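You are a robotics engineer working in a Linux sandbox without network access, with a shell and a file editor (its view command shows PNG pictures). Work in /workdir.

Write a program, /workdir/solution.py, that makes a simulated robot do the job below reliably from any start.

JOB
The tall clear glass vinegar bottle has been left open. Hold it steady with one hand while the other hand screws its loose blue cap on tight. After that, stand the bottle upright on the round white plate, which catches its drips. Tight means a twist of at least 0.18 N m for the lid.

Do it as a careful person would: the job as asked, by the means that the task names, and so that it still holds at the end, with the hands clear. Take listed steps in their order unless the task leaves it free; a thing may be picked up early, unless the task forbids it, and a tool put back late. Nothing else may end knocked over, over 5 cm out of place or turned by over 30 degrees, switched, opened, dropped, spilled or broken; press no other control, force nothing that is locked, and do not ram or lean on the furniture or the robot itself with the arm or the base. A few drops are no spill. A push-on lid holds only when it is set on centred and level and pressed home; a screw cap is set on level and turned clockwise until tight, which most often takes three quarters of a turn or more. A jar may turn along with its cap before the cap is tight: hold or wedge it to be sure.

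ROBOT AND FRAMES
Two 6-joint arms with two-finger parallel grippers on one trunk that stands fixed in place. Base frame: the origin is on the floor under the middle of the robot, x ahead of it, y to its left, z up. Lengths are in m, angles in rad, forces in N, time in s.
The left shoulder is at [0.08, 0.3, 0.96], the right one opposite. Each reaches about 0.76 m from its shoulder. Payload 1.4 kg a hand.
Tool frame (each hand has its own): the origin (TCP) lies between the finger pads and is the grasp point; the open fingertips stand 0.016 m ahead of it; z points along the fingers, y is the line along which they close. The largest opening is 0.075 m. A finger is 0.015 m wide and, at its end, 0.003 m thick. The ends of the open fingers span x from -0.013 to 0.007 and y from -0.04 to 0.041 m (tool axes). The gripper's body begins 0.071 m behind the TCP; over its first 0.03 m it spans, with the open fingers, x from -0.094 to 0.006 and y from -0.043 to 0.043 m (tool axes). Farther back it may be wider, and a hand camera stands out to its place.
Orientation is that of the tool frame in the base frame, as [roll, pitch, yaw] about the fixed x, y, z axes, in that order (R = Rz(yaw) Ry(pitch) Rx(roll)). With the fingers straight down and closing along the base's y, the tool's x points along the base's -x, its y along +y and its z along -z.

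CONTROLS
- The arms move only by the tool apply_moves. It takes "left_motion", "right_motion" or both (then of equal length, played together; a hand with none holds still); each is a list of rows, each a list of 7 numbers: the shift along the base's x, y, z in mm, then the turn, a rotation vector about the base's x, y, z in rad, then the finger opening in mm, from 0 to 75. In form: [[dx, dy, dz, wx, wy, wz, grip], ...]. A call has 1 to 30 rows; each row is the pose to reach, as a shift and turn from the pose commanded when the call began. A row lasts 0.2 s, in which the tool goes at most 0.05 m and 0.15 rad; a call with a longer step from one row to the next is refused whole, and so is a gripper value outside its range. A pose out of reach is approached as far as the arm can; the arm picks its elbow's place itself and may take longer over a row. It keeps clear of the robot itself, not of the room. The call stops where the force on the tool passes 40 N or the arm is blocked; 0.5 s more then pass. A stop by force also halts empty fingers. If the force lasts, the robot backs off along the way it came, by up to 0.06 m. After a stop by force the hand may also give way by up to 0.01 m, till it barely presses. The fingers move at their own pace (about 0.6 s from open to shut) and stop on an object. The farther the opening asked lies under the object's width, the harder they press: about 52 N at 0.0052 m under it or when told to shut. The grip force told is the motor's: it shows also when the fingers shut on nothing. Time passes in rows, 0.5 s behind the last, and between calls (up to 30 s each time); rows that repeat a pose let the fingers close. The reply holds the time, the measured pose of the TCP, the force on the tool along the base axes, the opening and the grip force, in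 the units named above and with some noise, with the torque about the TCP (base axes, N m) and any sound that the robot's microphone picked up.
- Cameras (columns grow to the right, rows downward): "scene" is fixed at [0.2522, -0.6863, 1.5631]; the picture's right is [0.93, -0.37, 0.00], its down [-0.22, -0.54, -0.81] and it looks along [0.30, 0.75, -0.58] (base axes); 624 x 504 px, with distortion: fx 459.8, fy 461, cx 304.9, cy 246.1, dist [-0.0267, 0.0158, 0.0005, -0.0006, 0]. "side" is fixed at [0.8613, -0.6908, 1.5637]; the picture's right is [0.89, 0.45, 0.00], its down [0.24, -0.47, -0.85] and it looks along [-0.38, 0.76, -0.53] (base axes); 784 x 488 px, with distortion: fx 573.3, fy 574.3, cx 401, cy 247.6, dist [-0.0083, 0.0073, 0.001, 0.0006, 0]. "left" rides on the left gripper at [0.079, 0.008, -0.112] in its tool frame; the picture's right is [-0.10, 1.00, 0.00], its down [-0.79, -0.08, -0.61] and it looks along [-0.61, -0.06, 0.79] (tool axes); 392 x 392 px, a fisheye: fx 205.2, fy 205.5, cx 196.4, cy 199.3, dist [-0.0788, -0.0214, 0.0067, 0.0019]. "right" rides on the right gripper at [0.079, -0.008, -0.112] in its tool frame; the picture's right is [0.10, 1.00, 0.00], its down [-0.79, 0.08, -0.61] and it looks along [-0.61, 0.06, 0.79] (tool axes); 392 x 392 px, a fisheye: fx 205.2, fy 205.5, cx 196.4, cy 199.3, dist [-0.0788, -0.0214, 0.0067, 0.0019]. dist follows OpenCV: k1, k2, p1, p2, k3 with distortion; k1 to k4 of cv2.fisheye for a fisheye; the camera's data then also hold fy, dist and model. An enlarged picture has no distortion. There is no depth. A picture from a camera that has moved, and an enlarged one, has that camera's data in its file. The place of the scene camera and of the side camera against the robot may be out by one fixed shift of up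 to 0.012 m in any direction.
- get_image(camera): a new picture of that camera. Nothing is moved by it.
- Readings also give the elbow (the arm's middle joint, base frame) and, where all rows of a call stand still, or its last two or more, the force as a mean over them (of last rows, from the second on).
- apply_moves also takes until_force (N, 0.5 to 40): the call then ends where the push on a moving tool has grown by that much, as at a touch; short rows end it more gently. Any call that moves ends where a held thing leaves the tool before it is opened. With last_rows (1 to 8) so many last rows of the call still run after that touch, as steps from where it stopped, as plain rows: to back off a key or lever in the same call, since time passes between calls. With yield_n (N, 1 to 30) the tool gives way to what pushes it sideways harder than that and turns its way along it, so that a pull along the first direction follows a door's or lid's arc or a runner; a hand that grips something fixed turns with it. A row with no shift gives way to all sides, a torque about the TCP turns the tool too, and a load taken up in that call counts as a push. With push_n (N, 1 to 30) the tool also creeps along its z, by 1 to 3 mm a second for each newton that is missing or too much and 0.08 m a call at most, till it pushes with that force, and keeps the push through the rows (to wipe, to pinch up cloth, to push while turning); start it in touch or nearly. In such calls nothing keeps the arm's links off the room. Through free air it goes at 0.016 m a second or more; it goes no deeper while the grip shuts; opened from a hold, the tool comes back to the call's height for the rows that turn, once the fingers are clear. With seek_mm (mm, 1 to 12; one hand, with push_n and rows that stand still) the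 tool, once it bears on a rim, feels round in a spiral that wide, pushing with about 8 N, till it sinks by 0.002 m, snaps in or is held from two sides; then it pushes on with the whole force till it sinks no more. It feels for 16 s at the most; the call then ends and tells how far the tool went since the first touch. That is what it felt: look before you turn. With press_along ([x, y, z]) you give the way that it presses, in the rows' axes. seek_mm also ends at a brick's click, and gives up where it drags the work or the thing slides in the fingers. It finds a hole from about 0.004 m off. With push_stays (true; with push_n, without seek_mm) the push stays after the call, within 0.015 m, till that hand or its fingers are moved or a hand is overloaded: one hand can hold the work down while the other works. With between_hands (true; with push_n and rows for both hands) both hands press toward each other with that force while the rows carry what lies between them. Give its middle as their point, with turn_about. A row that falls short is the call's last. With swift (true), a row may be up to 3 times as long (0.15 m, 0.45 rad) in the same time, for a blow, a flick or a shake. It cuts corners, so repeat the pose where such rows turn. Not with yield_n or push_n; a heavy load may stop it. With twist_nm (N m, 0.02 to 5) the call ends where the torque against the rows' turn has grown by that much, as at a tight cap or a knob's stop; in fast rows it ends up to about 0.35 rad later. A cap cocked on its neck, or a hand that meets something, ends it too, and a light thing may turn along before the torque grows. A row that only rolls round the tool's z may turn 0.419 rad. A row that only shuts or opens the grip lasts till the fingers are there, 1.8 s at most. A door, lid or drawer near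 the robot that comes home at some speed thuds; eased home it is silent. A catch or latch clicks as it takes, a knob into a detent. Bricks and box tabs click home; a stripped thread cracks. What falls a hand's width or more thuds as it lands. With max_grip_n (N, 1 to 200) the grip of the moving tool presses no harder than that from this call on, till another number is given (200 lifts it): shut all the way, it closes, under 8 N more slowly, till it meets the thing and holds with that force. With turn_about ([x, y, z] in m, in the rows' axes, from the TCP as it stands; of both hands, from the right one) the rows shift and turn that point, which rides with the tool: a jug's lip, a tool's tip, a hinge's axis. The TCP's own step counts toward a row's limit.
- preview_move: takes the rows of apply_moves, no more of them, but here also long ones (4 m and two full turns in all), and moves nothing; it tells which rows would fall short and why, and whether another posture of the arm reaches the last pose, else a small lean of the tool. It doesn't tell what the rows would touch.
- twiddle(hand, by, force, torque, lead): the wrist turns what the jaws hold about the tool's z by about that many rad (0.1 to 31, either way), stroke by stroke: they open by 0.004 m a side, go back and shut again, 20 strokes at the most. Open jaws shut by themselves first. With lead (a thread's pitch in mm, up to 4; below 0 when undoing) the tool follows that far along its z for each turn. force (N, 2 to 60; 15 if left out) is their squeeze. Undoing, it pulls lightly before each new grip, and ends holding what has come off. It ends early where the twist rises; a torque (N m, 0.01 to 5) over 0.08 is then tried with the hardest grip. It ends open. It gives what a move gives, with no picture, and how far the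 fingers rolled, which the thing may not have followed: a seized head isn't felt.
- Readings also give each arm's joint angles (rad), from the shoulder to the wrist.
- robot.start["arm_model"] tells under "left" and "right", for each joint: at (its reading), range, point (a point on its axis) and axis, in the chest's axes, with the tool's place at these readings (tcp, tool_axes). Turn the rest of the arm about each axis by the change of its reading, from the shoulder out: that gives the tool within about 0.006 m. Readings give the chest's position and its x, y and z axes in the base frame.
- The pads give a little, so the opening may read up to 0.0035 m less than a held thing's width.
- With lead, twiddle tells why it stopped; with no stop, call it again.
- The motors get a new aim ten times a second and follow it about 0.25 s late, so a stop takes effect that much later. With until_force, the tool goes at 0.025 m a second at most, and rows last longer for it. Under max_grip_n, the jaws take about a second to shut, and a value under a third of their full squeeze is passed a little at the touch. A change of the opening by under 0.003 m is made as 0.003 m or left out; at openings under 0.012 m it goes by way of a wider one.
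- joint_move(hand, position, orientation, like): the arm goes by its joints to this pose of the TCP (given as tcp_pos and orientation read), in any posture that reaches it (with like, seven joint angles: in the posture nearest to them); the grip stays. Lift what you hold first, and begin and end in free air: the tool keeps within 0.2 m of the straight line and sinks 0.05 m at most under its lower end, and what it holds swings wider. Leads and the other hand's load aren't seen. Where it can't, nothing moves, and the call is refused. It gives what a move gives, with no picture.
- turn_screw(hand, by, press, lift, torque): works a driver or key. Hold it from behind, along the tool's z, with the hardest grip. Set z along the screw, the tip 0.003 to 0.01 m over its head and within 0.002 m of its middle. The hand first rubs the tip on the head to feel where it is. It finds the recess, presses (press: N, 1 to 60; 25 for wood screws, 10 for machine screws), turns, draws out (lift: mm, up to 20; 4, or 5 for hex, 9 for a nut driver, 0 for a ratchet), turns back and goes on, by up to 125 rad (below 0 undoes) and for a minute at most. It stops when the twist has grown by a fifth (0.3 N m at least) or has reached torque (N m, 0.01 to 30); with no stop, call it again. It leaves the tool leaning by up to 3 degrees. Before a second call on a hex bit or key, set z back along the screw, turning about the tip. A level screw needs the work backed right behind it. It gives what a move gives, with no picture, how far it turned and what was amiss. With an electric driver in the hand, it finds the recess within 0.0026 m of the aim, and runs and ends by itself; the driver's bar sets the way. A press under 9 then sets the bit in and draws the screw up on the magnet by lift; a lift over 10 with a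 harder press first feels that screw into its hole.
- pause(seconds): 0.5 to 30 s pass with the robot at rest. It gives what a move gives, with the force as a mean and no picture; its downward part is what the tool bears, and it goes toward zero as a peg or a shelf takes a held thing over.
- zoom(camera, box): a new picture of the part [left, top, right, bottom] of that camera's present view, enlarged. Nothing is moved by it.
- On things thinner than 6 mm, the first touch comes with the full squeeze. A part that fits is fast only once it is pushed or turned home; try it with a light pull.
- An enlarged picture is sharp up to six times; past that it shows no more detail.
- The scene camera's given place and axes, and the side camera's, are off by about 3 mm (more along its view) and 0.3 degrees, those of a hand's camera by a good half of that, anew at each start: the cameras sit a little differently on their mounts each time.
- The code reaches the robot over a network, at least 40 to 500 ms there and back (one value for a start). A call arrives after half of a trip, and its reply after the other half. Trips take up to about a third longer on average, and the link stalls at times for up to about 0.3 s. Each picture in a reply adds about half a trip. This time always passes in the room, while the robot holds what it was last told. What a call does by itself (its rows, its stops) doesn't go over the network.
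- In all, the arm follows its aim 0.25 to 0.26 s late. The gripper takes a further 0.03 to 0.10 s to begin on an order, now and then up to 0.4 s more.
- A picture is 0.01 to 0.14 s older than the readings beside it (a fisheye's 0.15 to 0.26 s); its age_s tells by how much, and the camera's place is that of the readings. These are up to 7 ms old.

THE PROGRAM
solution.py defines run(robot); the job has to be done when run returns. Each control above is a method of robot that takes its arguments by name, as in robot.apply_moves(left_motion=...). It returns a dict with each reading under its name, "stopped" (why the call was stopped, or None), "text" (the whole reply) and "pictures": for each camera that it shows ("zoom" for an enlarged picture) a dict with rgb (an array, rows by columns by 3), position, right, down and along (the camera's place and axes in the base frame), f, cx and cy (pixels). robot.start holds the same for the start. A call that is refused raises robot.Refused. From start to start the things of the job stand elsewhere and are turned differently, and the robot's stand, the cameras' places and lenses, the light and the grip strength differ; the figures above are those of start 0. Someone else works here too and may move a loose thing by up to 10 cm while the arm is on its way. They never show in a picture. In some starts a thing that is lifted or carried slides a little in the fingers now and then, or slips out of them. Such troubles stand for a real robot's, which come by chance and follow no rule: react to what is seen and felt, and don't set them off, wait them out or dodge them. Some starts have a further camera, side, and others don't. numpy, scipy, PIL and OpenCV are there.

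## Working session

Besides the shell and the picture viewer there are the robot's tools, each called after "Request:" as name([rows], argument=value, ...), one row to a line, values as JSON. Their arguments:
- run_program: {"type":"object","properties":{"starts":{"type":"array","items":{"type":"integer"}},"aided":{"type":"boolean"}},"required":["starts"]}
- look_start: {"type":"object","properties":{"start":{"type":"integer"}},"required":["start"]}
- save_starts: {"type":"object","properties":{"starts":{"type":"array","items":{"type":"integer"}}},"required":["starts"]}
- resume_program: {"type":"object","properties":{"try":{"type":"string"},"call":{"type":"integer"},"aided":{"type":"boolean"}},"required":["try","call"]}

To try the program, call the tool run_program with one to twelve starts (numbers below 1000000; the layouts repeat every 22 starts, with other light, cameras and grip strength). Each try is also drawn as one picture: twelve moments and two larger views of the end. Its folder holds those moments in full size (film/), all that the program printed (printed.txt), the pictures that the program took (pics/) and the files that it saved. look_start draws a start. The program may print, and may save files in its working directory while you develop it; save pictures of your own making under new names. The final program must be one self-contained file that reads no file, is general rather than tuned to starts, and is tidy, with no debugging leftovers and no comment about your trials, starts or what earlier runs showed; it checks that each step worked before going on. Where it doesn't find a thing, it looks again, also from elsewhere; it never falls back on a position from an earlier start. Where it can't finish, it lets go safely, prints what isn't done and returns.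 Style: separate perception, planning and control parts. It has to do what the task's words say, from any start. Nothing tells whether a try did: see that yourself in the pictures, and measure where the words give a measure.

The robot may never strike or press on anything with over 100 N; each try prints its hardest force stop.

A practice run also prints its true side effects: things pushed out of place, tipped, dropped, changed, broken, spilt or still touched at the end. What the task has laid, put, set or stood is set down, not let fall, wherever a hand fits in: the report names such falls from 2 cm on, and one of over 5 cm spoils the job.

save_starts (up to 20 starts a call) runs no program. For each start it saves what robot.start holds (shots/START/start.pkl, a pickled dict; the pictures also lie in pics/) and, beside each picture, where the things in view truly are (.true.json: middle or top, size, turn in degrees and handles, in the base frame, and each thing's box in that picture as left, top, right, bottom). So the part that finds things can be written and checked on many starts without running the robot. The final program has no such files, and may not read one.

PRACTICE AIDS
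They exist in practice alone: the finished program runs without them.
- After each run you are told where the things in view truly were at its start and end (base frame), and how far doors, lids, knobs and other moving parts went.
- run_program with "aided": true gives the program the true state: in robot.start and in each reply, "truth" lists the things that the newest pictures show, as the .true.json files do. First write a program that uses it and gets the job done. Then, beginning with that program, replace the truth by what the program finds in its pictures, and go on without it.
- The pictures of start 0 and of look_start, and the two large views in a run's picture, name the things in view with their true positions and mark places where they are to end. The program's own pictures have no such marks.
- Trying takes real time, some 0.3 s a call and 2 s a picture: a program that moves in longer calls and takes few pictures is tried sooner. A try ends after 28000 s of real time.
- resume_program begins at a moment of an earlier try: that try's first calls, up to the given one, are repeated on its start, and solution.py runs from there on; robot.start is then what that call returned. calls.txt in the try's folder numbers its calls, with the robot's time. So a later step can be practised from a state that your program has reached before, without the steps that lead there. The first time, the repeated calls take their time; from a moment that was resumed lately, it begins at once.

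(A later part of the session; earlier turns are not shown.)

Request:
run_program(starts=[248,249,250,251,252,253,254,255,256,257,258,259], aided=false)

```text
start 248: the program ran to its end; ended at 229 s after 202 calls; force stops 0; side effects: none; picture: runs/046_start248/film.png
truly, at the start (base frame, m): vinegar bottle middle [0.65, -0.084, 1.026], turned 48.0 degrees; side plate middle [0.689, 0.128, 0.92], turned -177.0 degrees; lid middle [0.69, -0.18, 0.919], turned -90.0 degrees
truly, at the end (base frame, m): vinegar bottle middle [0.689, 0.117, 1.033], turned 50.0 degrees; side plate middle [0.689, 0.128, 0.92], turned -177.0 degrees; lid middle [0.689, 0.117, 1.144], turned 48.0 degrees
truly, parts that move: right hot plate heat dial turns from 210 (shut) to 0 (open) degrees: 210 at the start, 210 to 210 on the way, 210 at the end; left hot plate heat dial turns from 210 (shut) to 0 (open) degrees: 210 at the start, 210 to 210 on the way, 210 at the end
Done: the cap resisted a twist of 0.55 N m; the bottle stands on the plate.

start 249: the program ran to its end; ended at 226 s after 176 calls; force stops 0; side effects: none; picture: runs/046_start249/film.png
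truly, at the start (base frame, m): vinegar bottle middle [0.635, -0.072, 1.026], turned -110.0 degrees; side plate middle [0.678, 0.232, 0.92], turned 5.0 degrees; lid middle [0.64, -0.23, 0.919], turned -90.0 degrees; sink plug middle [0.84, -0.25, 0.924], turned -90.0 degrees
truly, at the end (base frame, m): vinegar bottle middle [0.679, 0.225, 1.033], turned -109.0 degrees; side plate middle [0.678, 0.232, 0.92], turned 5.0 degrees; lid middle [0.679, 0.225, 1.144], turned 41.0 degrees
truly, parts that move: right hot plate heat dial turns from 210 (shut) to 0 (open) degrees: 210 at the start, 210 to 210 on the way, 210 at the end; left hot plate heat dial turns from 210 (shut) to 0 (open) degrees: 210 at the start, 210 to 210 on the way, 210 at the end
Done: the cap resisted a twist of 0.55 N m; the bottle stands on the plate.

start 250: the program ran to its end; ended at 247 s after 225 calls; force stops 0; side effects: none; picture: runs/046_start250/film.png
truly, at the start (base frame, m): vinegar bottle middle [0.621, -0.055, 1.026], turned 164.0 degrees; side plate middle [0.619, 0.154, 0.92], turned -23.0 degrees; lid middle [0.64, -0.13, 0.919], turned -90.0 degrees
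truly, at the end (base frame, m): vinegar bottle middle [0.617, 0.155, 1.033], turned 160.0 degrees; side plate middle [0.619, 0.154, 0.92], turned -23.0 degrees; lid middle [0.617, 0.155, 1.144], turned 58.0 degrees
truly, parts that move: right hot plate heat dial turns from 210 (shut) to 0 (open) degrees: 210 at the start, 210 to 210 on the way, 210 at the end; left hot plate heat dial turns from 210 (shut) to 0 (open) degrees: 210 at the start, 210 to 210 on the way, 210 at the end
Setback: the left hand stopped in row 9 (left hand): the held thing left the tool; the commanded pose is now the measured one.
Done: the cap resisted a twist of 0.58 N m; the bottle stands on the plate.

start 251: the program ran to its end; ended at 260 s after 184 calls; force stops 0; side effects: none; picture: runs/046_start251/film.png
truly, at the start (base frame, m): vinegar bottle middle [0.624, -0.102, 1.026], turned 12.0 degrees; side plate middle [0.678, 0.186, 0.92], turned -159.0 degrees; lid middle [0.69, -0.18, 0.919], turned -90.0 degrees
truly, at the end (base frame, m): vinegar bottle middle [0.68, 0.183, 1.033], turned 12.0 degrees; side plate middle [0.678, 0.186, 0.92], turned -159.0 degrees; lid middle [0.68, 0.183, 1.144], turned 52.0 degrees
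truly, parts that move: right hot plate heat dial turns from 210 (shut) to 0 (open) degrees: 210 at the start, 210 to 210 on the way, 210 at the end; left hot plate heat dial turns from 210 (shut) to 0 (open) degrees: 210 at the start, 210 to 210 on the way, 210 at the end
Done: the cap resisted a twist of 0.39 N m; the bottle stands on the plate.

start 252: the program ran to its end; ended at 233 s after 186 calls; force stops 0; side effects: none; picture: runs/046_start252/film.png
truly, at the start (base frame, m): vinegar bottle middle [0.544, 0.077, 1.026], turned 63.0 degrees; side plate middle [0.575, 0.285, 0.92], turned -127.0 degrees; lid middle [0.59, -0.13, 0.919], turned -90.0 degrees; sink plug middle [0.79, -0.15, 0.924], turned -90.0 degrees; pan cupboard door middle [0.515, 0.129, 0.51], turned to 0.0 degrees (shut 0.0, open 108.0); dish cloth middle [0.837, 0.305, 0.916], its own corners [[0.782, 0.204, 0.913], [0.786, 0.204, 0.919], [0.788, 0.404, 0.919], [0.784, 0.404, 0.913]], 52% lying open
truly, at the end (base frame, m): vinegar bottle middle [0.573, 0.282, 1.033], turned 81.0 degrees; side plate middle [0.575, 0.285, 0.92], turned -127.0 degrees; lid middle [0.573, 0.282, 1.144], turned 78.0 degrees
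truly, parts that move: pan cupboard door turns from 0 (shut) to 108 (open) degrees: 0 at the start, 0 to 0 on the way, 0 at the end; right hot plate heat dial turns from 210 (shut) to 0 (open) degrees: 210 at the start, 210 to 210 on the way, 210 at the end; left hot plate heat dial turns from 210 (shut) to 0 (open) degrees: 210 at the start, 210 to 210 on the way, 210 at the end
Done: the cap resisted a twist of 0.70 N m; the bottle stands on the plate.

start 253: the program ran to its end; ended at 256 s after 229 calls; force stops 0; side effects: none; picture: runs/046_start253/film.png
truly, at the start (base frame, m): vinegar bottle middle [0.655, -0.024, 1.026], turned -34.0 degrees; side plate middle [0.618, 0.216, 0.92], turned 166.0 degrees; lid middle [0.64, -0.18, 0.919], turned -90.0 degrees
truly, at the end (base frame, m): vinegar bottle middle [0.621, 0.216, 1.033], turned -30.0 degrees; side plate middle [0.618, 0.216, 0.92], turned 166.0 degrees; lid middle [0.621, 0.216, 1.144], turned 62.0 degrees
truly, parts that move: right hot plate heat dial turns from 210 (shut) to 0 (open) degrees: 210 at the start, 210 to 210 on the way, 210 at the end; left hot plate heat dial turns from 210 (shut) to 0 (open) degrees: 210 at the start, 210 to 210 on the way, 210 at the end
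Done: the cap resisted a twist of 0.57 N m; the bottle stands on the plate.

start 254: the program ran to its end; ended at 315 s after 231 calls; force stops 0; side effects: none; picture: runs/046_start254/film.png
truly, at the start (base frame, m): vinegar bottle middle [0.629, -0.02, 1.026], turned -119.0 degrees; side plate middle [0.645, 0.31, 0.92], turned -106.0 degrees; lid middle [0.64, -0.13, 0.919], turned -90.0 degrees; pan cupboard door middle [0.565, 0.129, 0.51], turned to 0.0 degrees (shut 0.0, open 108.0)
truly, at the end (base frame, m): vinegar bottle middle [0.648, 0.305, 1.033], turned -111.0 degrees; side plate middle [0.645, 0.31, 0.92], turned -106.0 degrees; lid middle [0.648, 0.305, 1.144], turned 65.0 degrees
truly, parts that move: pan cupboard door turns from 0 (shut) to 108 (open) degrees: 0 at the start, 0 to 0 on the way, 0 at the end; right hot plate heat dial turns from 210 (shut) to 0 (open) degrees: 210 at the start, 210 to 210 on the way, 210 at the end; left hot plate heat dial turns from 210 (shut) to 0 (open) degrees: 210 at the start, 210 to 210 on the way, 210 at the end
Done: the cap resisted a twist of 0.67 N m; the bottle stands on the plate.

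start 255: the program ran to its end; ended at 257 s after 175 calls; force stops 0; side effects: none; picture: runs/046_start255/film.png
truly, at the start (base frame, m): vinegar bottle middle [0.596, -0.078, 1.026], turned -115.0 degrees; side plate middle [0.57, 0.206, 0.92], turned -74.0 degrees; lid middle [0.59, -0.23, 0.919], turned -90.0 degrees; sink plug middle [0.79, -0.25, 0.924], turned -90.0 degrees; tea towel middle [0.781, 0.37, 0.697], its own corners [[0.626, 0.359, 0.583], [0.921, 0.359, 0.576], [0.928, 0.379, 0.593], [0.634, 0.379, 0.588]], 6% lying open
truly, at the end (base frame, m): vinegar bottle middle [0.572, 0.201, 1.033], turned -107.0 degrees; side plate middle [0.57, 0.206, 0.92], turned -74.0 degrees; lid middle [0.572, 0.201, 1.144], turned 64.0 degrees
truly, parts that move: right hot plate heat dial turns from 210 (shut) to 0 (open) degrees: 210 at the start, 210 to 210 on the way, 210 at the end; left hot plate heat dial turns from 210 (shut) to 0 (open) degrees: 210 at the start, 210 to 210 on the way, 210 at the end
Done: the cap resisted a twist of 0.65 N m; the bottle stands on the plate.

start 256: the program ran to its end; ended at 211 s after 165 calls; force stops 0; side effects: none; picture: runs/046_start256/film.png
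truly, at the start (base frame, m): vinegar bottle middle [0.51, -0.033, 1.026], turned -167.0 degrees; side plate middle [0.578, 0.192, 0.92], turned -80.0 degrees; lid middle [0.59, -0.13, 0.919], turned -90.0 degrees; sink plug middle [0.79, -0.15, 0.924], turned -90.0 degrees; pan cupboard door middle [0.515, 0.129, 0.51], turned to 0.0 degrees (shut 0.0, open 108.0); dish cloth middle [0.837, 0.305, 0.916], its own corners [[0.782, 0.204, 0.913], [0.786, 0.204, 0.919], [0.788, 0.404, 0.919], [0.784, 0.404, 0.913]], 52% lying open
truly, at the end (base frame, m): vinegar bottle middle [0.577, 0.187, 1.033], turned -162.0 degrees; side plate middle [0.578, 0.192, 0.92], turned -81.0 degrees; lid middle [0.577, 0.187, 1.144], turned 69.0 degrees
truly, parts that move: pan cupboard door turns from 0 (shut) to 108 (open) degrees: 0 at the start, 0 to 0 on the way, 0 at the end; right hot plate heat dial turns from 210 (shut) to 0 (open) degrees: 210 at the start, 210 to 210 on the way, 210 at the end; left hot plate heat dial turns from 210 (shut) to 0 (open) degrees: 210 at the start, 210 to 210 on the way, 210 at the end
Done: the cap resisted a twist of 0.50 N m; the bottle stands on the plate.

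start 257: the program ran to its end; ended at 363 s after 250 calls; force stops 0; side effects: none; picture: runs/046_start257/film.png
truly, at the start (base frame, m): vinegar bottle middle [0.681, -0.096, 1.026], turned -156.0 degrees; side plate middle [0.621, 0.22, 0.92], turned -146.0 degrees; lid middle [0.64, -0.18, 0.919], turned -90.0 degrees
truly, at the end (base frame, m): vinegar bottle middle [0.619, 0.215, 1.033], turned 179.0 degrees; side plate middle [0.621, 0.22, 0.92], turned -146.0 degrees; lid middle [0.619, 0.215, 1.144], turned 58.0 degrees
truly, parts that move: right hot plate heat dial turns from 210 (shut) to 0 (open) degrees: 210 at the start, 210 to 210 on the way, 210 at the end; left hot plate heat dial turns from 210 (shut) to 0 (open) degrees: 210 at the start, 210 to 210 on the way, 210 at the end; soap dispenser pump slides from 0 (shut) to 13 (open) mm: -0 at the start, -0 to -0 on the way, -0 at the end
Setback: the left hand stopped in row 8 (left hand): the held thing left the tool; the commanded pose is now the measured one.
Setback: the left hand stopped in row 8 (left hand): the held thing left the tool; the commanded pose is now the measured one.
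Done: the cap resisted a twist of 0.44 N m; the bottle stands on the plate.

start 258: the program ran to its end; ended at 227 s after 207 calls; force stops 0; side effects: none; picture: runs/046_start258/film.png
truly, at the start (base frame, m): vinegar bottle middle [0.639, -0.049, 1.026], turned -89.0 degrees; side plate middle [0.657, 0.135, 0.92], turned 177.0 degrees; lid middle [0.69, -0.18, 0.919], turned -90.0 degrees
truly, at the end (base frame, m): vinegar bottle middle [0.658, 0.128, 1.033], turned -97.0 degrees; side plate middle [0.657, 0.135, 0.92], turned 177.0 degrees; lid middle [0.658, 0.128, 1.144], turned 39.0 degrees
truly, parts that move: right hot plate heat dial turns from 210 (shut) to 0 (open) degrees: 210 at the start, 210 to 210 on the way, 210 at the end; left hot plate heat dial turns from 210 (shut) to 0 (open) degrees: 210 at the start, 210 to 210 on the way, 210 at the end
Done: the cap resisted a twist of 0.38 N m; the bottle stands on the plate.

start 259: the program ran to its end; ended at 360 s after 268 calls; force stops 0; side effects: none; picture: runs/046_start259/film.png
truly, at the start (base frame, m): vinegar bottle middle [0.734, 0.002, 1.026], turned -153.0 degrees; side plate middle [0.626, 0.25, 0.92], turned 55.0 degrees; lid middle [0.64, -0.18, 0.919], turned -90.0 degrees
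truly, at the end (base frame, m): vinegar bottle middle [0.62, 0.245, 1.033], turned -179.0 degrees; side plate middle [0.626, 0.25, 0.92], turned 55.0 degrees; lid middle [0.62, 0.245, 1.144], turned 61.0 degrees
truly, parts that move: right hot plate heat dial turns from 210 (shut) to 0 (open) degrees: 210 at the start, 210 to 210 on the way, 210 at the end; left hot plate heat dial turns from 210 (shut) to 0 (open) degrees: 210 at the start, 210 to 210 on the way, 210 at the end; soap dispenser pump slides from 0 (shut) to 13 (open) mm: -0 at the start, -0 to -0 on the way, -0 at the end
Setback: the left hand stopped in row 7 (left hand): the held thing left the tool; the commanded pose is now the measured one.
Setback: the left hand stopped in row 8 (left hand): the held thing left the tool; the commanded pose is now the measured one.
Done: the cap resisted a twist of 0.62 N m; the bottle stands on the plate.
```

View /workdir/runs/046_start257/film.png

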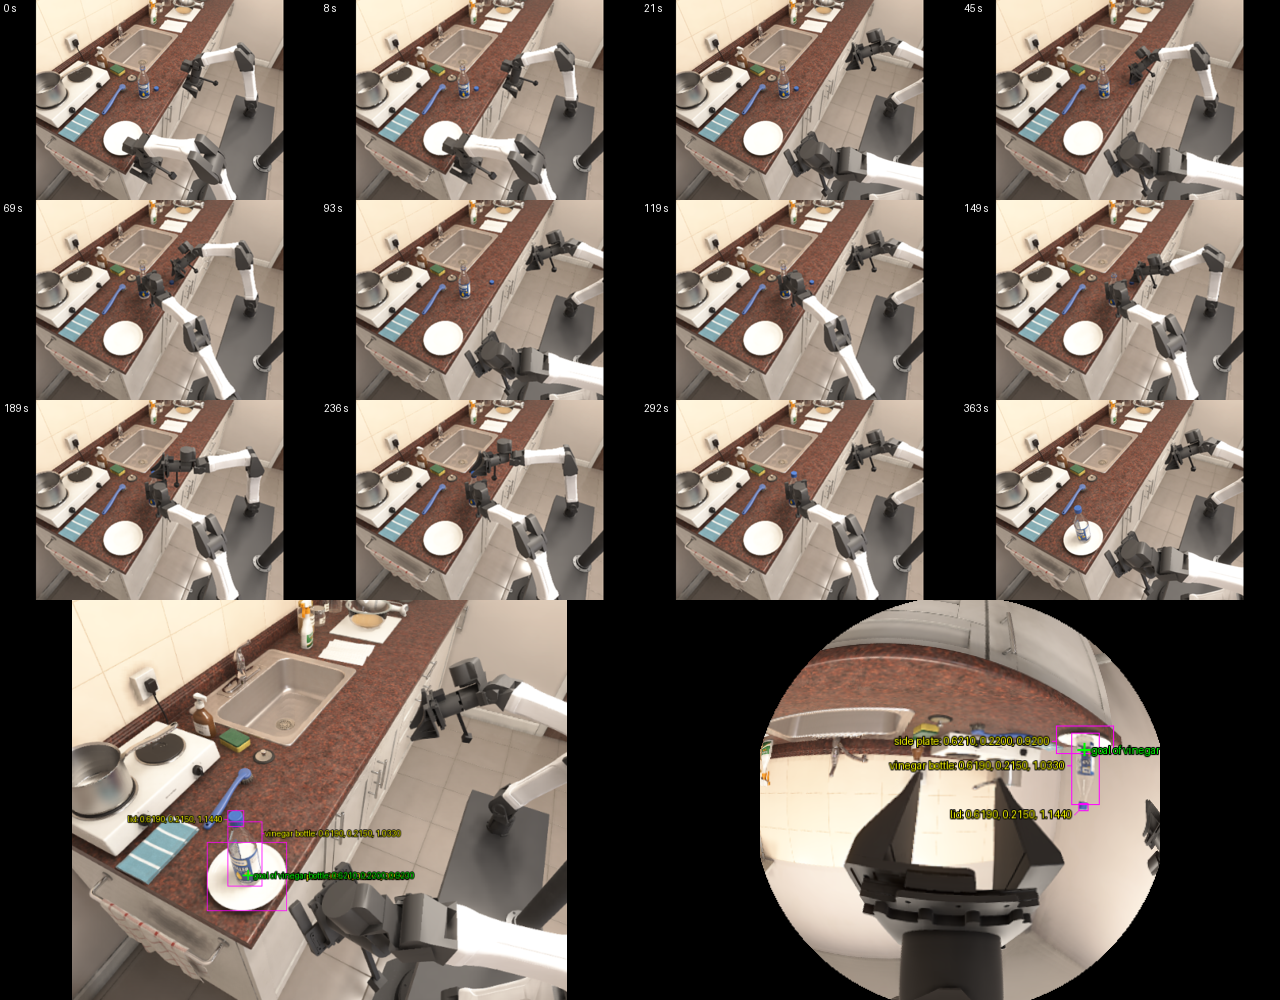

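View /workdir/runs/046_start259/film.png

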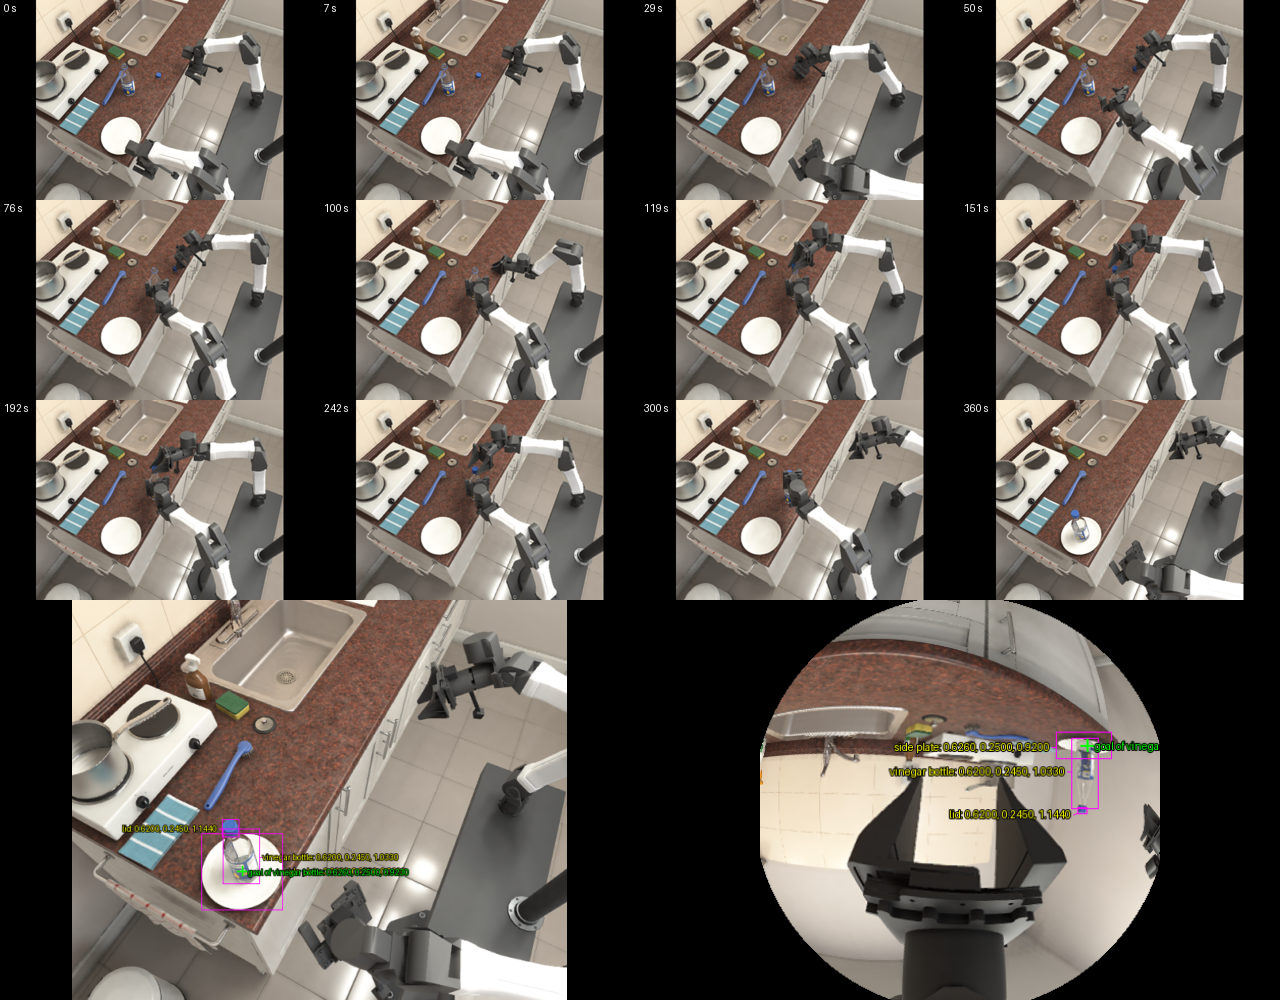

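View /workdir/runs/046_start250/film.png

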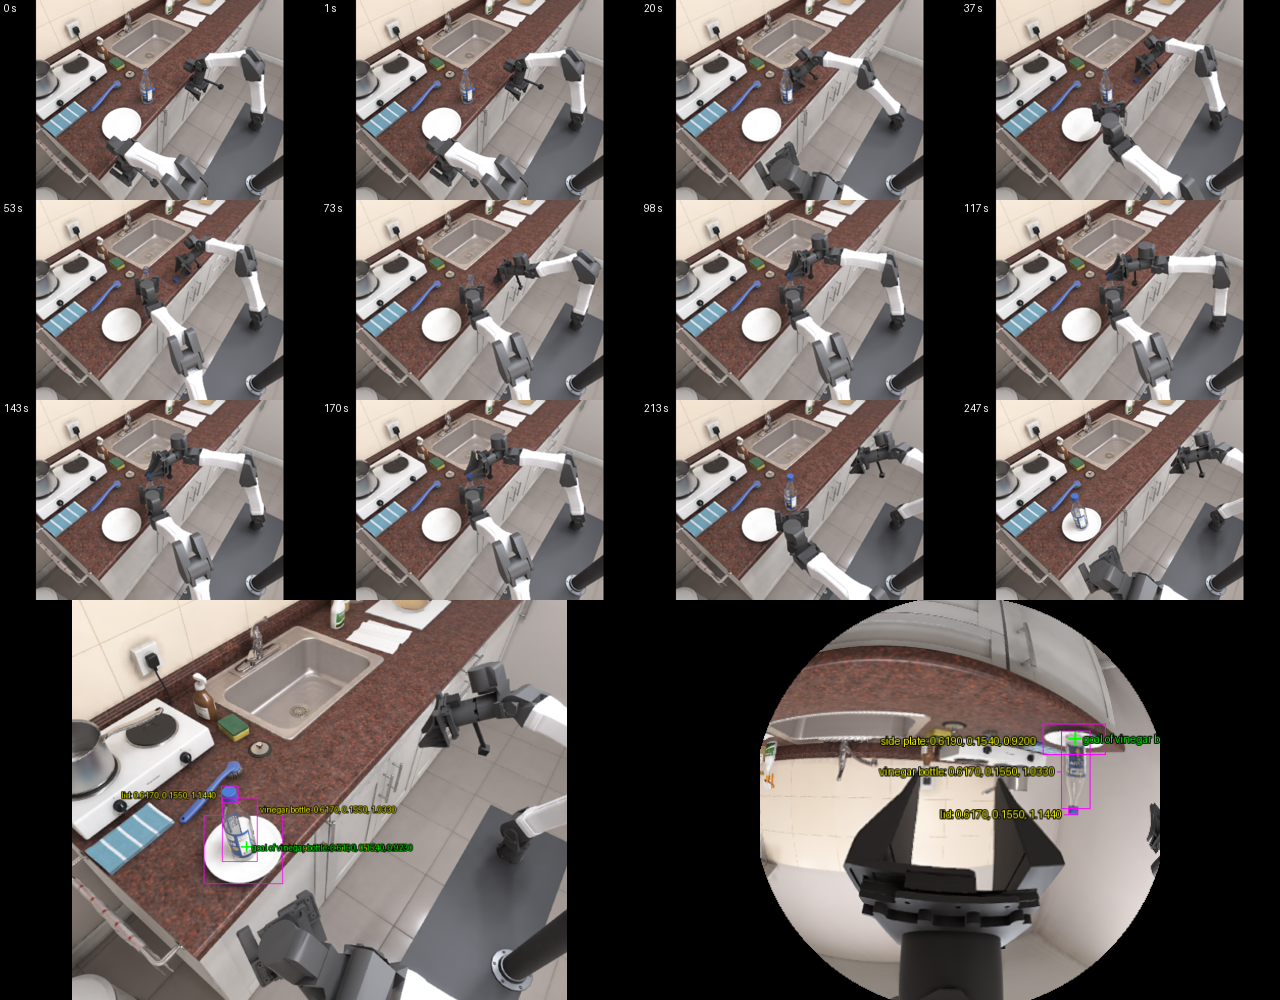

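```bash
cd /workdir; for s in 248 249 250 251 252 253 254 255 256 257 258 259; do echo "== $s"; grep -iE "stop|left the tool|thud|crack|block" runs/046_start$s/calls.txt | head -8; done; ls runs/046_start257; head -5 runs/046_start257/calls.txt
```

```text
== 248
== 249
== 250
== 251
== 252
== 253
== 254
== 255
== 256
== 257
== 258
== 259
calls.txt
film
film.png
pics
printed.txt
solution.py
1 0.3 s get_image
2 0.9 s zoom
3 1.5 s get_image
4 2.2 s zoom
5 2.9 s get_image
```

Request:
run_program(starts=[260,261,262,263,264,265,266,267,268,269], aided=false)

```text
start 260: the program ran to its end; ended at 295 s after 189 calls; force stops 0; side effects: none; picture: runs/047_start260/film.png
truly, at the start (base frame, m): vinegar bottle middle [0.713, -0.062, 1.026], turned -73.0 degrees; side plate middle [0.635, 0.167, 0.92], turned 94.0 degrees; lid middle [0.64, -0.18, 0.919], turned -90.0 degrees
truly, at the end (base frame, m): vinegar bottle middle [0.632, 0.164, 1.033], turned -94.0 degrees; side plate middle [0.635, 0.167, 0.92], turned 94.0 degrees; lid middle [0.632, 0.164, 1.144], turned 58.0 degrees
truly, parts that move: right hot plate heat dial turns from 210 (shut) to 0 (open) degrees: 210 at the start, 210 to 210 on the way, 210 at the end; left hot plate heat dial turns from 210 (shut) to 0 (open) degrees: 210 at the start, 210 to 210 on the way, 210 at the end; soap dispenser pump slides from 0 (shut) to 13 (open) mm: -0 at the start, -0 to -0 on the way, -0 at the end
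Done: the cap resisted a twist of 0.77 N m; the bottle stands on the plate.

start 261: the program ran to its end; ended at 312 s after 194 calls; force stops 0; side effects: none; picture: runs/047_start261/film.png
truly, at the start (base frame, m): vinegar bottle middle [0.702, -0.039, 1.026], turned -13.0 degrees; side plate middle [0.683, 0.228, 0.92], turned 131.0 degrees; lid middle [0.69, -0.13, 0.919], turned -90.0 degrees
truly, at the end (base frame, m): vinegar bottle middle [0.683, 0.225, 1.033], turned -27.0 degrees; side plate middle [0.683, 0.228, 0.92], turned 131.0 degrees; lid middle [0.683, 0.225, 1.144], turned 50.0 degrees
truly, parts that move: right hot plate heat dial turns from 210 (shut) to 0 (open) degrees: 210 at the start, 210 to 210 on the way, 210 at the end; left hot plate heat dial turns from 210 (shut) to 0 (open) degrees: 210 at the start, 210 to 210 on the way, 210 at the end
Done: the cap resisted a twist of 0.51 N m; the bottle stands on the plate.

start 262: the program ran to its end; ended at 397 s after 265 calls; force stops 0; side effects: none; picture: runs/047_start262/film.png
truly, at the start (base frame, m): vinegar bottle middle [0.602, -0.077, 1.026], turned -101.0 degrees; side plate middle [0.588, 0.129, 0.92], turned -24.0 degrees; lid middle [0.59, -0.23, 0.919], turned -90.0 degrees; sink plug middle [0.79, -0.25, 0.924], turned -90.0 degrees; tea towel middle [0.781, 0.37, 0.697], its own corners [[0.626, 0.359, 0.583], [0.921, 0.359, 0.576], [0.928, 0.379, 0.593], [0.634, 0.379, 0.588]], 6% lying open
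truly, at the end (base frame, m): vinegar bottle middle [0.596, 0.134, 1.033], turned -102.0 degrees; side plate middle [0.588, 0.129, 0.92], turned -24.0 degrees; lid middle [0.596, 0.134, 1.144], turned 55.0 degrees
truly, parts that move: right hot plate heat dial turns from 210 (shut) to 0 (open) degrees: 210 at the start, 210 to 210 on the way, 210 at the end; left hot plate heat dial turns from 210 (shut) to 0 (open) degrees: 210 at the start, 210 to 210 on the way, 210 at the end
Setback: the left hand stopped in row 9 (left hand): the held thing left the tool; the commanded pose is now the measured one.
Setback: the left hand stopped in row 7 (left hand): the held thing left the tool; the commanded pose is now the measured one.
Done: the cap resisted a twist of 0.67 N m; the bottle stands on the plate.

start 263: the program ran to its end; ended at 233 s after 173 calls; force stops 0; side effects: none; picture: runs/047_start263/film.png
truly, at the start (base frame, m): vinegar bottle middle [0.628, -0.092, 1.026], turned -161.0 degrees; side plate middle [0.688, 0.252, 0.92], turned -104.0 degrees; lid middle [0.69, -0.18, 0.919], turned -90.0 degrees
truly, at the end (base frame, m): vinegar bottle middle [0.689, 0.251, 1.033], turned -154.0 degrees; side plate middle [0.688, 0.252, 0.92], turned -104.0 degrees; lid middle [0.689, 0.251, 1.144], turned 54.0 degrees
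truly, parts that move: right hot plate heat dial turns from 210 (shut) to 0 (open) degrees: 210 at the start, 210 to 210 on the way, 210 at the end; left hot plate heat dial turns from 210 (shut) to 0 (open) degrees: 210 at the start, 210 to 210 on the way, 210 at the end
Done: the cap resisted a twist of 0.53 N m; the bottle stands on the plate.

start 264: the program ran to its end; ended at 206 s after 171 calls; force stops 0; side effects: none; picture: runs/047_start264/film.png
truly, at the start (base frame, m): vinegar bottle middle [0.607, -0.009, 1.026], turned -33.0 degrees; side plate middle [0.63, 0.262, 0.92], turned 33.0 degrees; lid middle [0.64, -0.18, 0.919], turned -90.0 degrees
truly, at the end (base frame, m): vinegar bottle middle [0.633, 0.259, 1.033], turned -24.0 degrees; side plate middle [0.63, 0.262, 0.92], turned 33.0 degrees; lid middle [0.633, 0.259, 1.144], turned 51.0 degrees
truly, parts that move: right hot plate heat dial turns from 210 (shut) to 0 (open) degrees: 210 at the start, 210 to 210 on the way, 210 at the end; left hot plate heat dial turns from 210 (shut) to 0 (open) degrees: 210 at the start, 210 to 210 on the way, 210 at the end
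Done: the cap resisted a twist of 0.40 N m; the bottle stands on the plate.

start 265: the program ran to its end; ended at 241 s after 211 calls; force stops 0; side effects: none; picture: runs/047_start265/film.png
truly, at the start (base frame, m): vinegar bottle middle [0.685, -0.051, 1.026], turned 15.0 degrees; side plate middle [0.689, 0.167, 0.92], turned 27.0 degrees; lid middle [0.69, -0.18, 0.919], turned -90.0 degrees
truly, at the end (base frame, m): vinegar bottle middle [0.692, 0.166, 1.033], turned 13.0 degrees; side plate middle [0.689, 0.167, 0.92], turned 27.0 degrees; lid middle [0.692, 0.166, 1.144], turned 47.0 degrees
truly, parts that move: right hot plate heat dial turns from 210 (shut) to 0 (open) degrees: 210 at the start, 210 to 210 on the way, 210 at the end; left hot plate heat dial turns from 210 (shut) to 0 (open) degrees: 210 at the start, 210 to 210 on the way, 210 at the end
Done: the cap resisted a twist of 0.51 N m; the bottle stands on the plate.

start 266: the program ran to its end; ended at 210 s after 168 calls; force stops 0; side effects: none; picture: runs/047_start266/film.png
truly, at the start (base frame, m): vinegar bottle middle [0.572, -0.11, 1.026], turned 64.0 degrees; side plate middle [0.631, 0.134, 0.92], turned -40.0 degrees; lid middle [0.64, -0.23, 0.919], turned -90.0 degrees; sink plug middle [0.84, -0.25, 0.924], turned -90.0 degrees
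truly, at the end (base frame, m): vinegar bottle middle [0.634, 0.134, 1.033], turned 60.0 degrees; side plate middle [0.631, 0.134, 0.92], turned -40.0 degrees; lid middle [0.634, 0.134, 1.144], turned 57.0 degrees
truly, parts that move: right hot plate heat dial turns from 210 (shut) to 0 (open) degrees: 210 at the start, 210 to 210 on the way, 210 at the end; left hot plate heat dial turns from 210 (shut) to 0 (open) degrees: 210 at the start, 210 to 210 on the way, 210 at the end
Done: the cap resisted a twist of 0.46 N m; the bottle stands on the plate.

start 267: the program ran to its end; ended at 243 s after 172 calls; force stops 0; side effects: none; picture: runs/047_start267/film.png
truly, at the start (base frame, m): vinegar bottle middle [0.598, -0.043, 1.026], turned -158.0 degrees; side plate middle [0.658, 0.151, 0.92], turned 168.0 degrees; lid middle [0.64, -0.18, 0.919], turned -90.0 degrees
truly, at the end (base frame, m): vinegar bottle middle [0.656, 0.146, 1.033], turned -157.0 degrees; side plate middle [0.658, 0.151, 0.92], turned 168.0 degrees; lid middle [0.656, 0.146, 1.144], turned 51.0 degrees
truly, parts that move: right hot plate heat dial turns from 210 (shut) to 0 (open) degrees: 210 at the start, 210 to 210 on the way, 210 at the end; left hot plate heat dial turns from 210 (shut) to 0 (open) degrees: 210 at the start, 210 to 210 on the way, 210 at the end
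Done: the cap resisted a twist of 0.50 N m; the bottle stands on the plate.

start 268: the program ran to its end; ended at 241 s after 168 calls; force stops 0; side effects: none; picture: runs/047_start268/film.png
truly, at the start (base frame, m): vinegar bottle middle [0.613, -0.085, 1.026], turned 76.0 degrees; side plate middle [0.631, 0.21, 0.92], turned 40.0 degrees; lid middle [0.64, -0.23, 0.919], turned -90.0 degrees; sink plug middle [0.84, -0.25, 0.924], turned -90.0 degrees
truly, at the end (base frame, m): vinegar bottle middle [0.632, 0.205, 1.033], turned 82.0 degrees; side plate middle [0.631, 0.21, 0.92], turned 40.0 degrees; lid middle [0.632, 0.205, 1.144], turned 61.0 degrees
truly, parts that move: right hot plate heat dial turns from 210 (shut) to 0 (open) degrees: 210 at the start, 210 to 210 on the way, 210 at the end; left hot plate heat dial turns from 210 (shut) to 0 (open) degrees: 210 at the start, 210 to 210 on the way, 210 at the end
Done: the cap resisted a twist of 0.53 N m; the bottle stands on the plate.

start 269: the program ran to its end; ended at 256 s after 222 calls; force stops 0; side effects: none; picture: runs/047_start269/film.png
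truly, at the start (base frame, m): vinegar bottle middle [0.655, -0.065, 1.026], turned -96.0 degrees; side plate middle [0.637, 0.167, 0.92], turned -167.0 degrees; lid middle [0.64, -0.18, 0.919], turned -90.0 degrees
truly, at the end (base frame, m): vinegar bottle middle [0.637, 0.159, 1.033], turned -100.0 degrees; side plate middle [0.637, 0.167, 0.92], turned -167.0 degrees; lid middle [0.637, 0.159, 1.144], turned 63.0 degrees
truly, parts that move: right hot plate heat dial turns from 210 (shut) to 0 (open) degrees: 210 at the start, 210 to 210 on the way, 210 at the end; left hot plate heat dial turns from 210 (shut) to 0 (open) degrees: 210 at the start, 210 to 210 on the way, 210 at the end
Setback: the left hand stopped in row 8 (left hand): the held thing left the tool; the commanded pose is now the measured one.
Done: the cap resisted a twist of 0.65 N m; the bottle stands on the plate.
```

```bash
cd /workdir && cp solution.py dev/final_046.py && sed -n 1,140p solution.py
```

```text
"""Screw the blue cap on to the vinegar bottle, then stand the bottle on the white plate.

The right hand fetches the cap and screws it on in strokes while the left hand holds the
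bottle; the left hand then carries the bottle to the plate.  Both hands grip from the side,
because the arms cannot point straight down over the counter.

Parts: geometry, perception, planning, control and the job itself.
"""
from dataclasses import dataclass
from enum import Enum
from operator import attrgetter
from typing import Callable

import cv2
import numpy as np
from scipy.ndimage import maximum_filter1d
from scipy.spatial.transform import Rotation

# ======================================================================================
# Geometry
# ======================================================================================

UP = np.array([0.0, 0.0, 1.0])
FLAT = np.array([1.0, 1.0, 0.0])
ZERO = np.zeros(3)

# The things, in metres from the middle of their foot.  A profile lists (radius, height).
CAP_PROFILE = [(0.0158, 0.0), (0.0158, 0.001), (0.01513, 0.0156), (0.01457, 0.0169), (0.0133, 0.0174)]
CAP_RADIUS, CAP_HEIGHT = 0.016, 0.018
RING_PROFILE = [(0.01543, 0.2129), (0.01531, 0.2172)]  # the blue ring under the bottle's thread
RING_HEIGHT, CAP_SEAT = 0.215, 0.2187  # of the ring's middle, and of the tight cap's foot
BOTTLE_RADIUS, SHOULDER_HEIGHT, BOTTLE_HEIGHT = 0.033, 0.128, 0.233
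LABEL_RADIUS, LABEL_BOTTOM, LABEL_TOP, LABEL_HALF_SPAN = 0.0324, 0.02, 0.123, np.radians(115)
PANEL_FROM = np.radians(61)  # where white panels begin, on both sides of the label's middle
PLATE_RADIUS, PLATE_HEIGHT, PLATE_FLOOR = 0.0997, 0.0195, 0.006
PLATE_PLAY = 0.025  # how far from the plate's middle the bottle still stands flat
COUNTER_THICKNESS = 0.04


def unit(vector):
    return vector / np.linalg.norm(vector, axis=-1, keepdims=True)


def length(vector):
    return float(np.linalg.norm(vector))


def rotation(rotation_vector):
    return Rotation.from_rotvec(rotation_vector).as_matrix()


def turn_between(old_axes, new_axes):
    return Rotation.from_matrix(new_axes @ old_axes.T).as_rotvec()


def angle_between(first, second):
    return float(np.arctan2(length(np.cross(first, second)), first @ second))


def circle(radius, angles, height):
    return np.stack(np.broadcast_arrays(radius * np.cos(angles), radius * np.sin(angles), height), -1)


def box_corners(low, high):
    return np.array(np.meshgrid(*zip(low, high))).reshape(3, -1).T


def axes_around(axis, toward):
    """Axes whose z is `axis` and whose x points as nearly as it can along `toward`."""
    x = unit(toward - axis * (toward @ axis))
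    return np.column_stack([x, np.cross(axis, x), axis])


@dataclass
class Pose:
    origin: np.ndarray
    axes: np.ndarray

    @classmethod
    def upright(cls, origin, yaw=0.0):
        return cls(np.array(origin, float), rotation(yaw * UP))

    @property
    def axis(self):
        return self.axes[:, 2]

    @property
    def lean(self):
        return angle_between(self.axis, UP)

    def at(self, height):
        return self.origin + height * self.axis

    def place(self, points):
        return self.origin + points @ self.axes.T

    def local(self, points):
        return (points - self.origin) @ self.axes

    def carry(self, pose):
        return Pose(self.place(pose.origin), self.axes @ pose.axes)

    def relative(self, pose):
        return Pose(self.local(pose.origin), self.axes.T @ pose.axes)

    def foot(self, height):
        """Where the origin would be if the thing were set upright about its point at `height`."""
        return self.at(height) - height * UP

    def shifted(self, shift):
        return Pose(self.origin + shift, self.axes)

    def facing(self, point):
        return Pose(self.origin, axes_around(self.axis, point - self.origin))


# ======================================================================================
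# Perception
# ======================================================================================


def blueness(colours):
    return (colours[..., 2] - colours[..., 0]) / (colours[..., 2] + colours[..., 0] + 20)


def inkiness(colours):
    """Blue and dark: holds also for the label's pale back, as it shows through the glass."""
    return blueness(colours) - 0.1 * np.log(np.maximum(colours.mean(-1) / 100, 1))


def redness(colours):
    return (colours[..., 0] - colours[..., 1]) / (colours[..., 0] + colours[..., 1] + 20)


def whiteness(colours):
    return 0.3 * np.log(colours.min(-1) + 10) - 1.3


def white_balance(picture):
    """Channel gains that make the room's light surfaces grey."""
```

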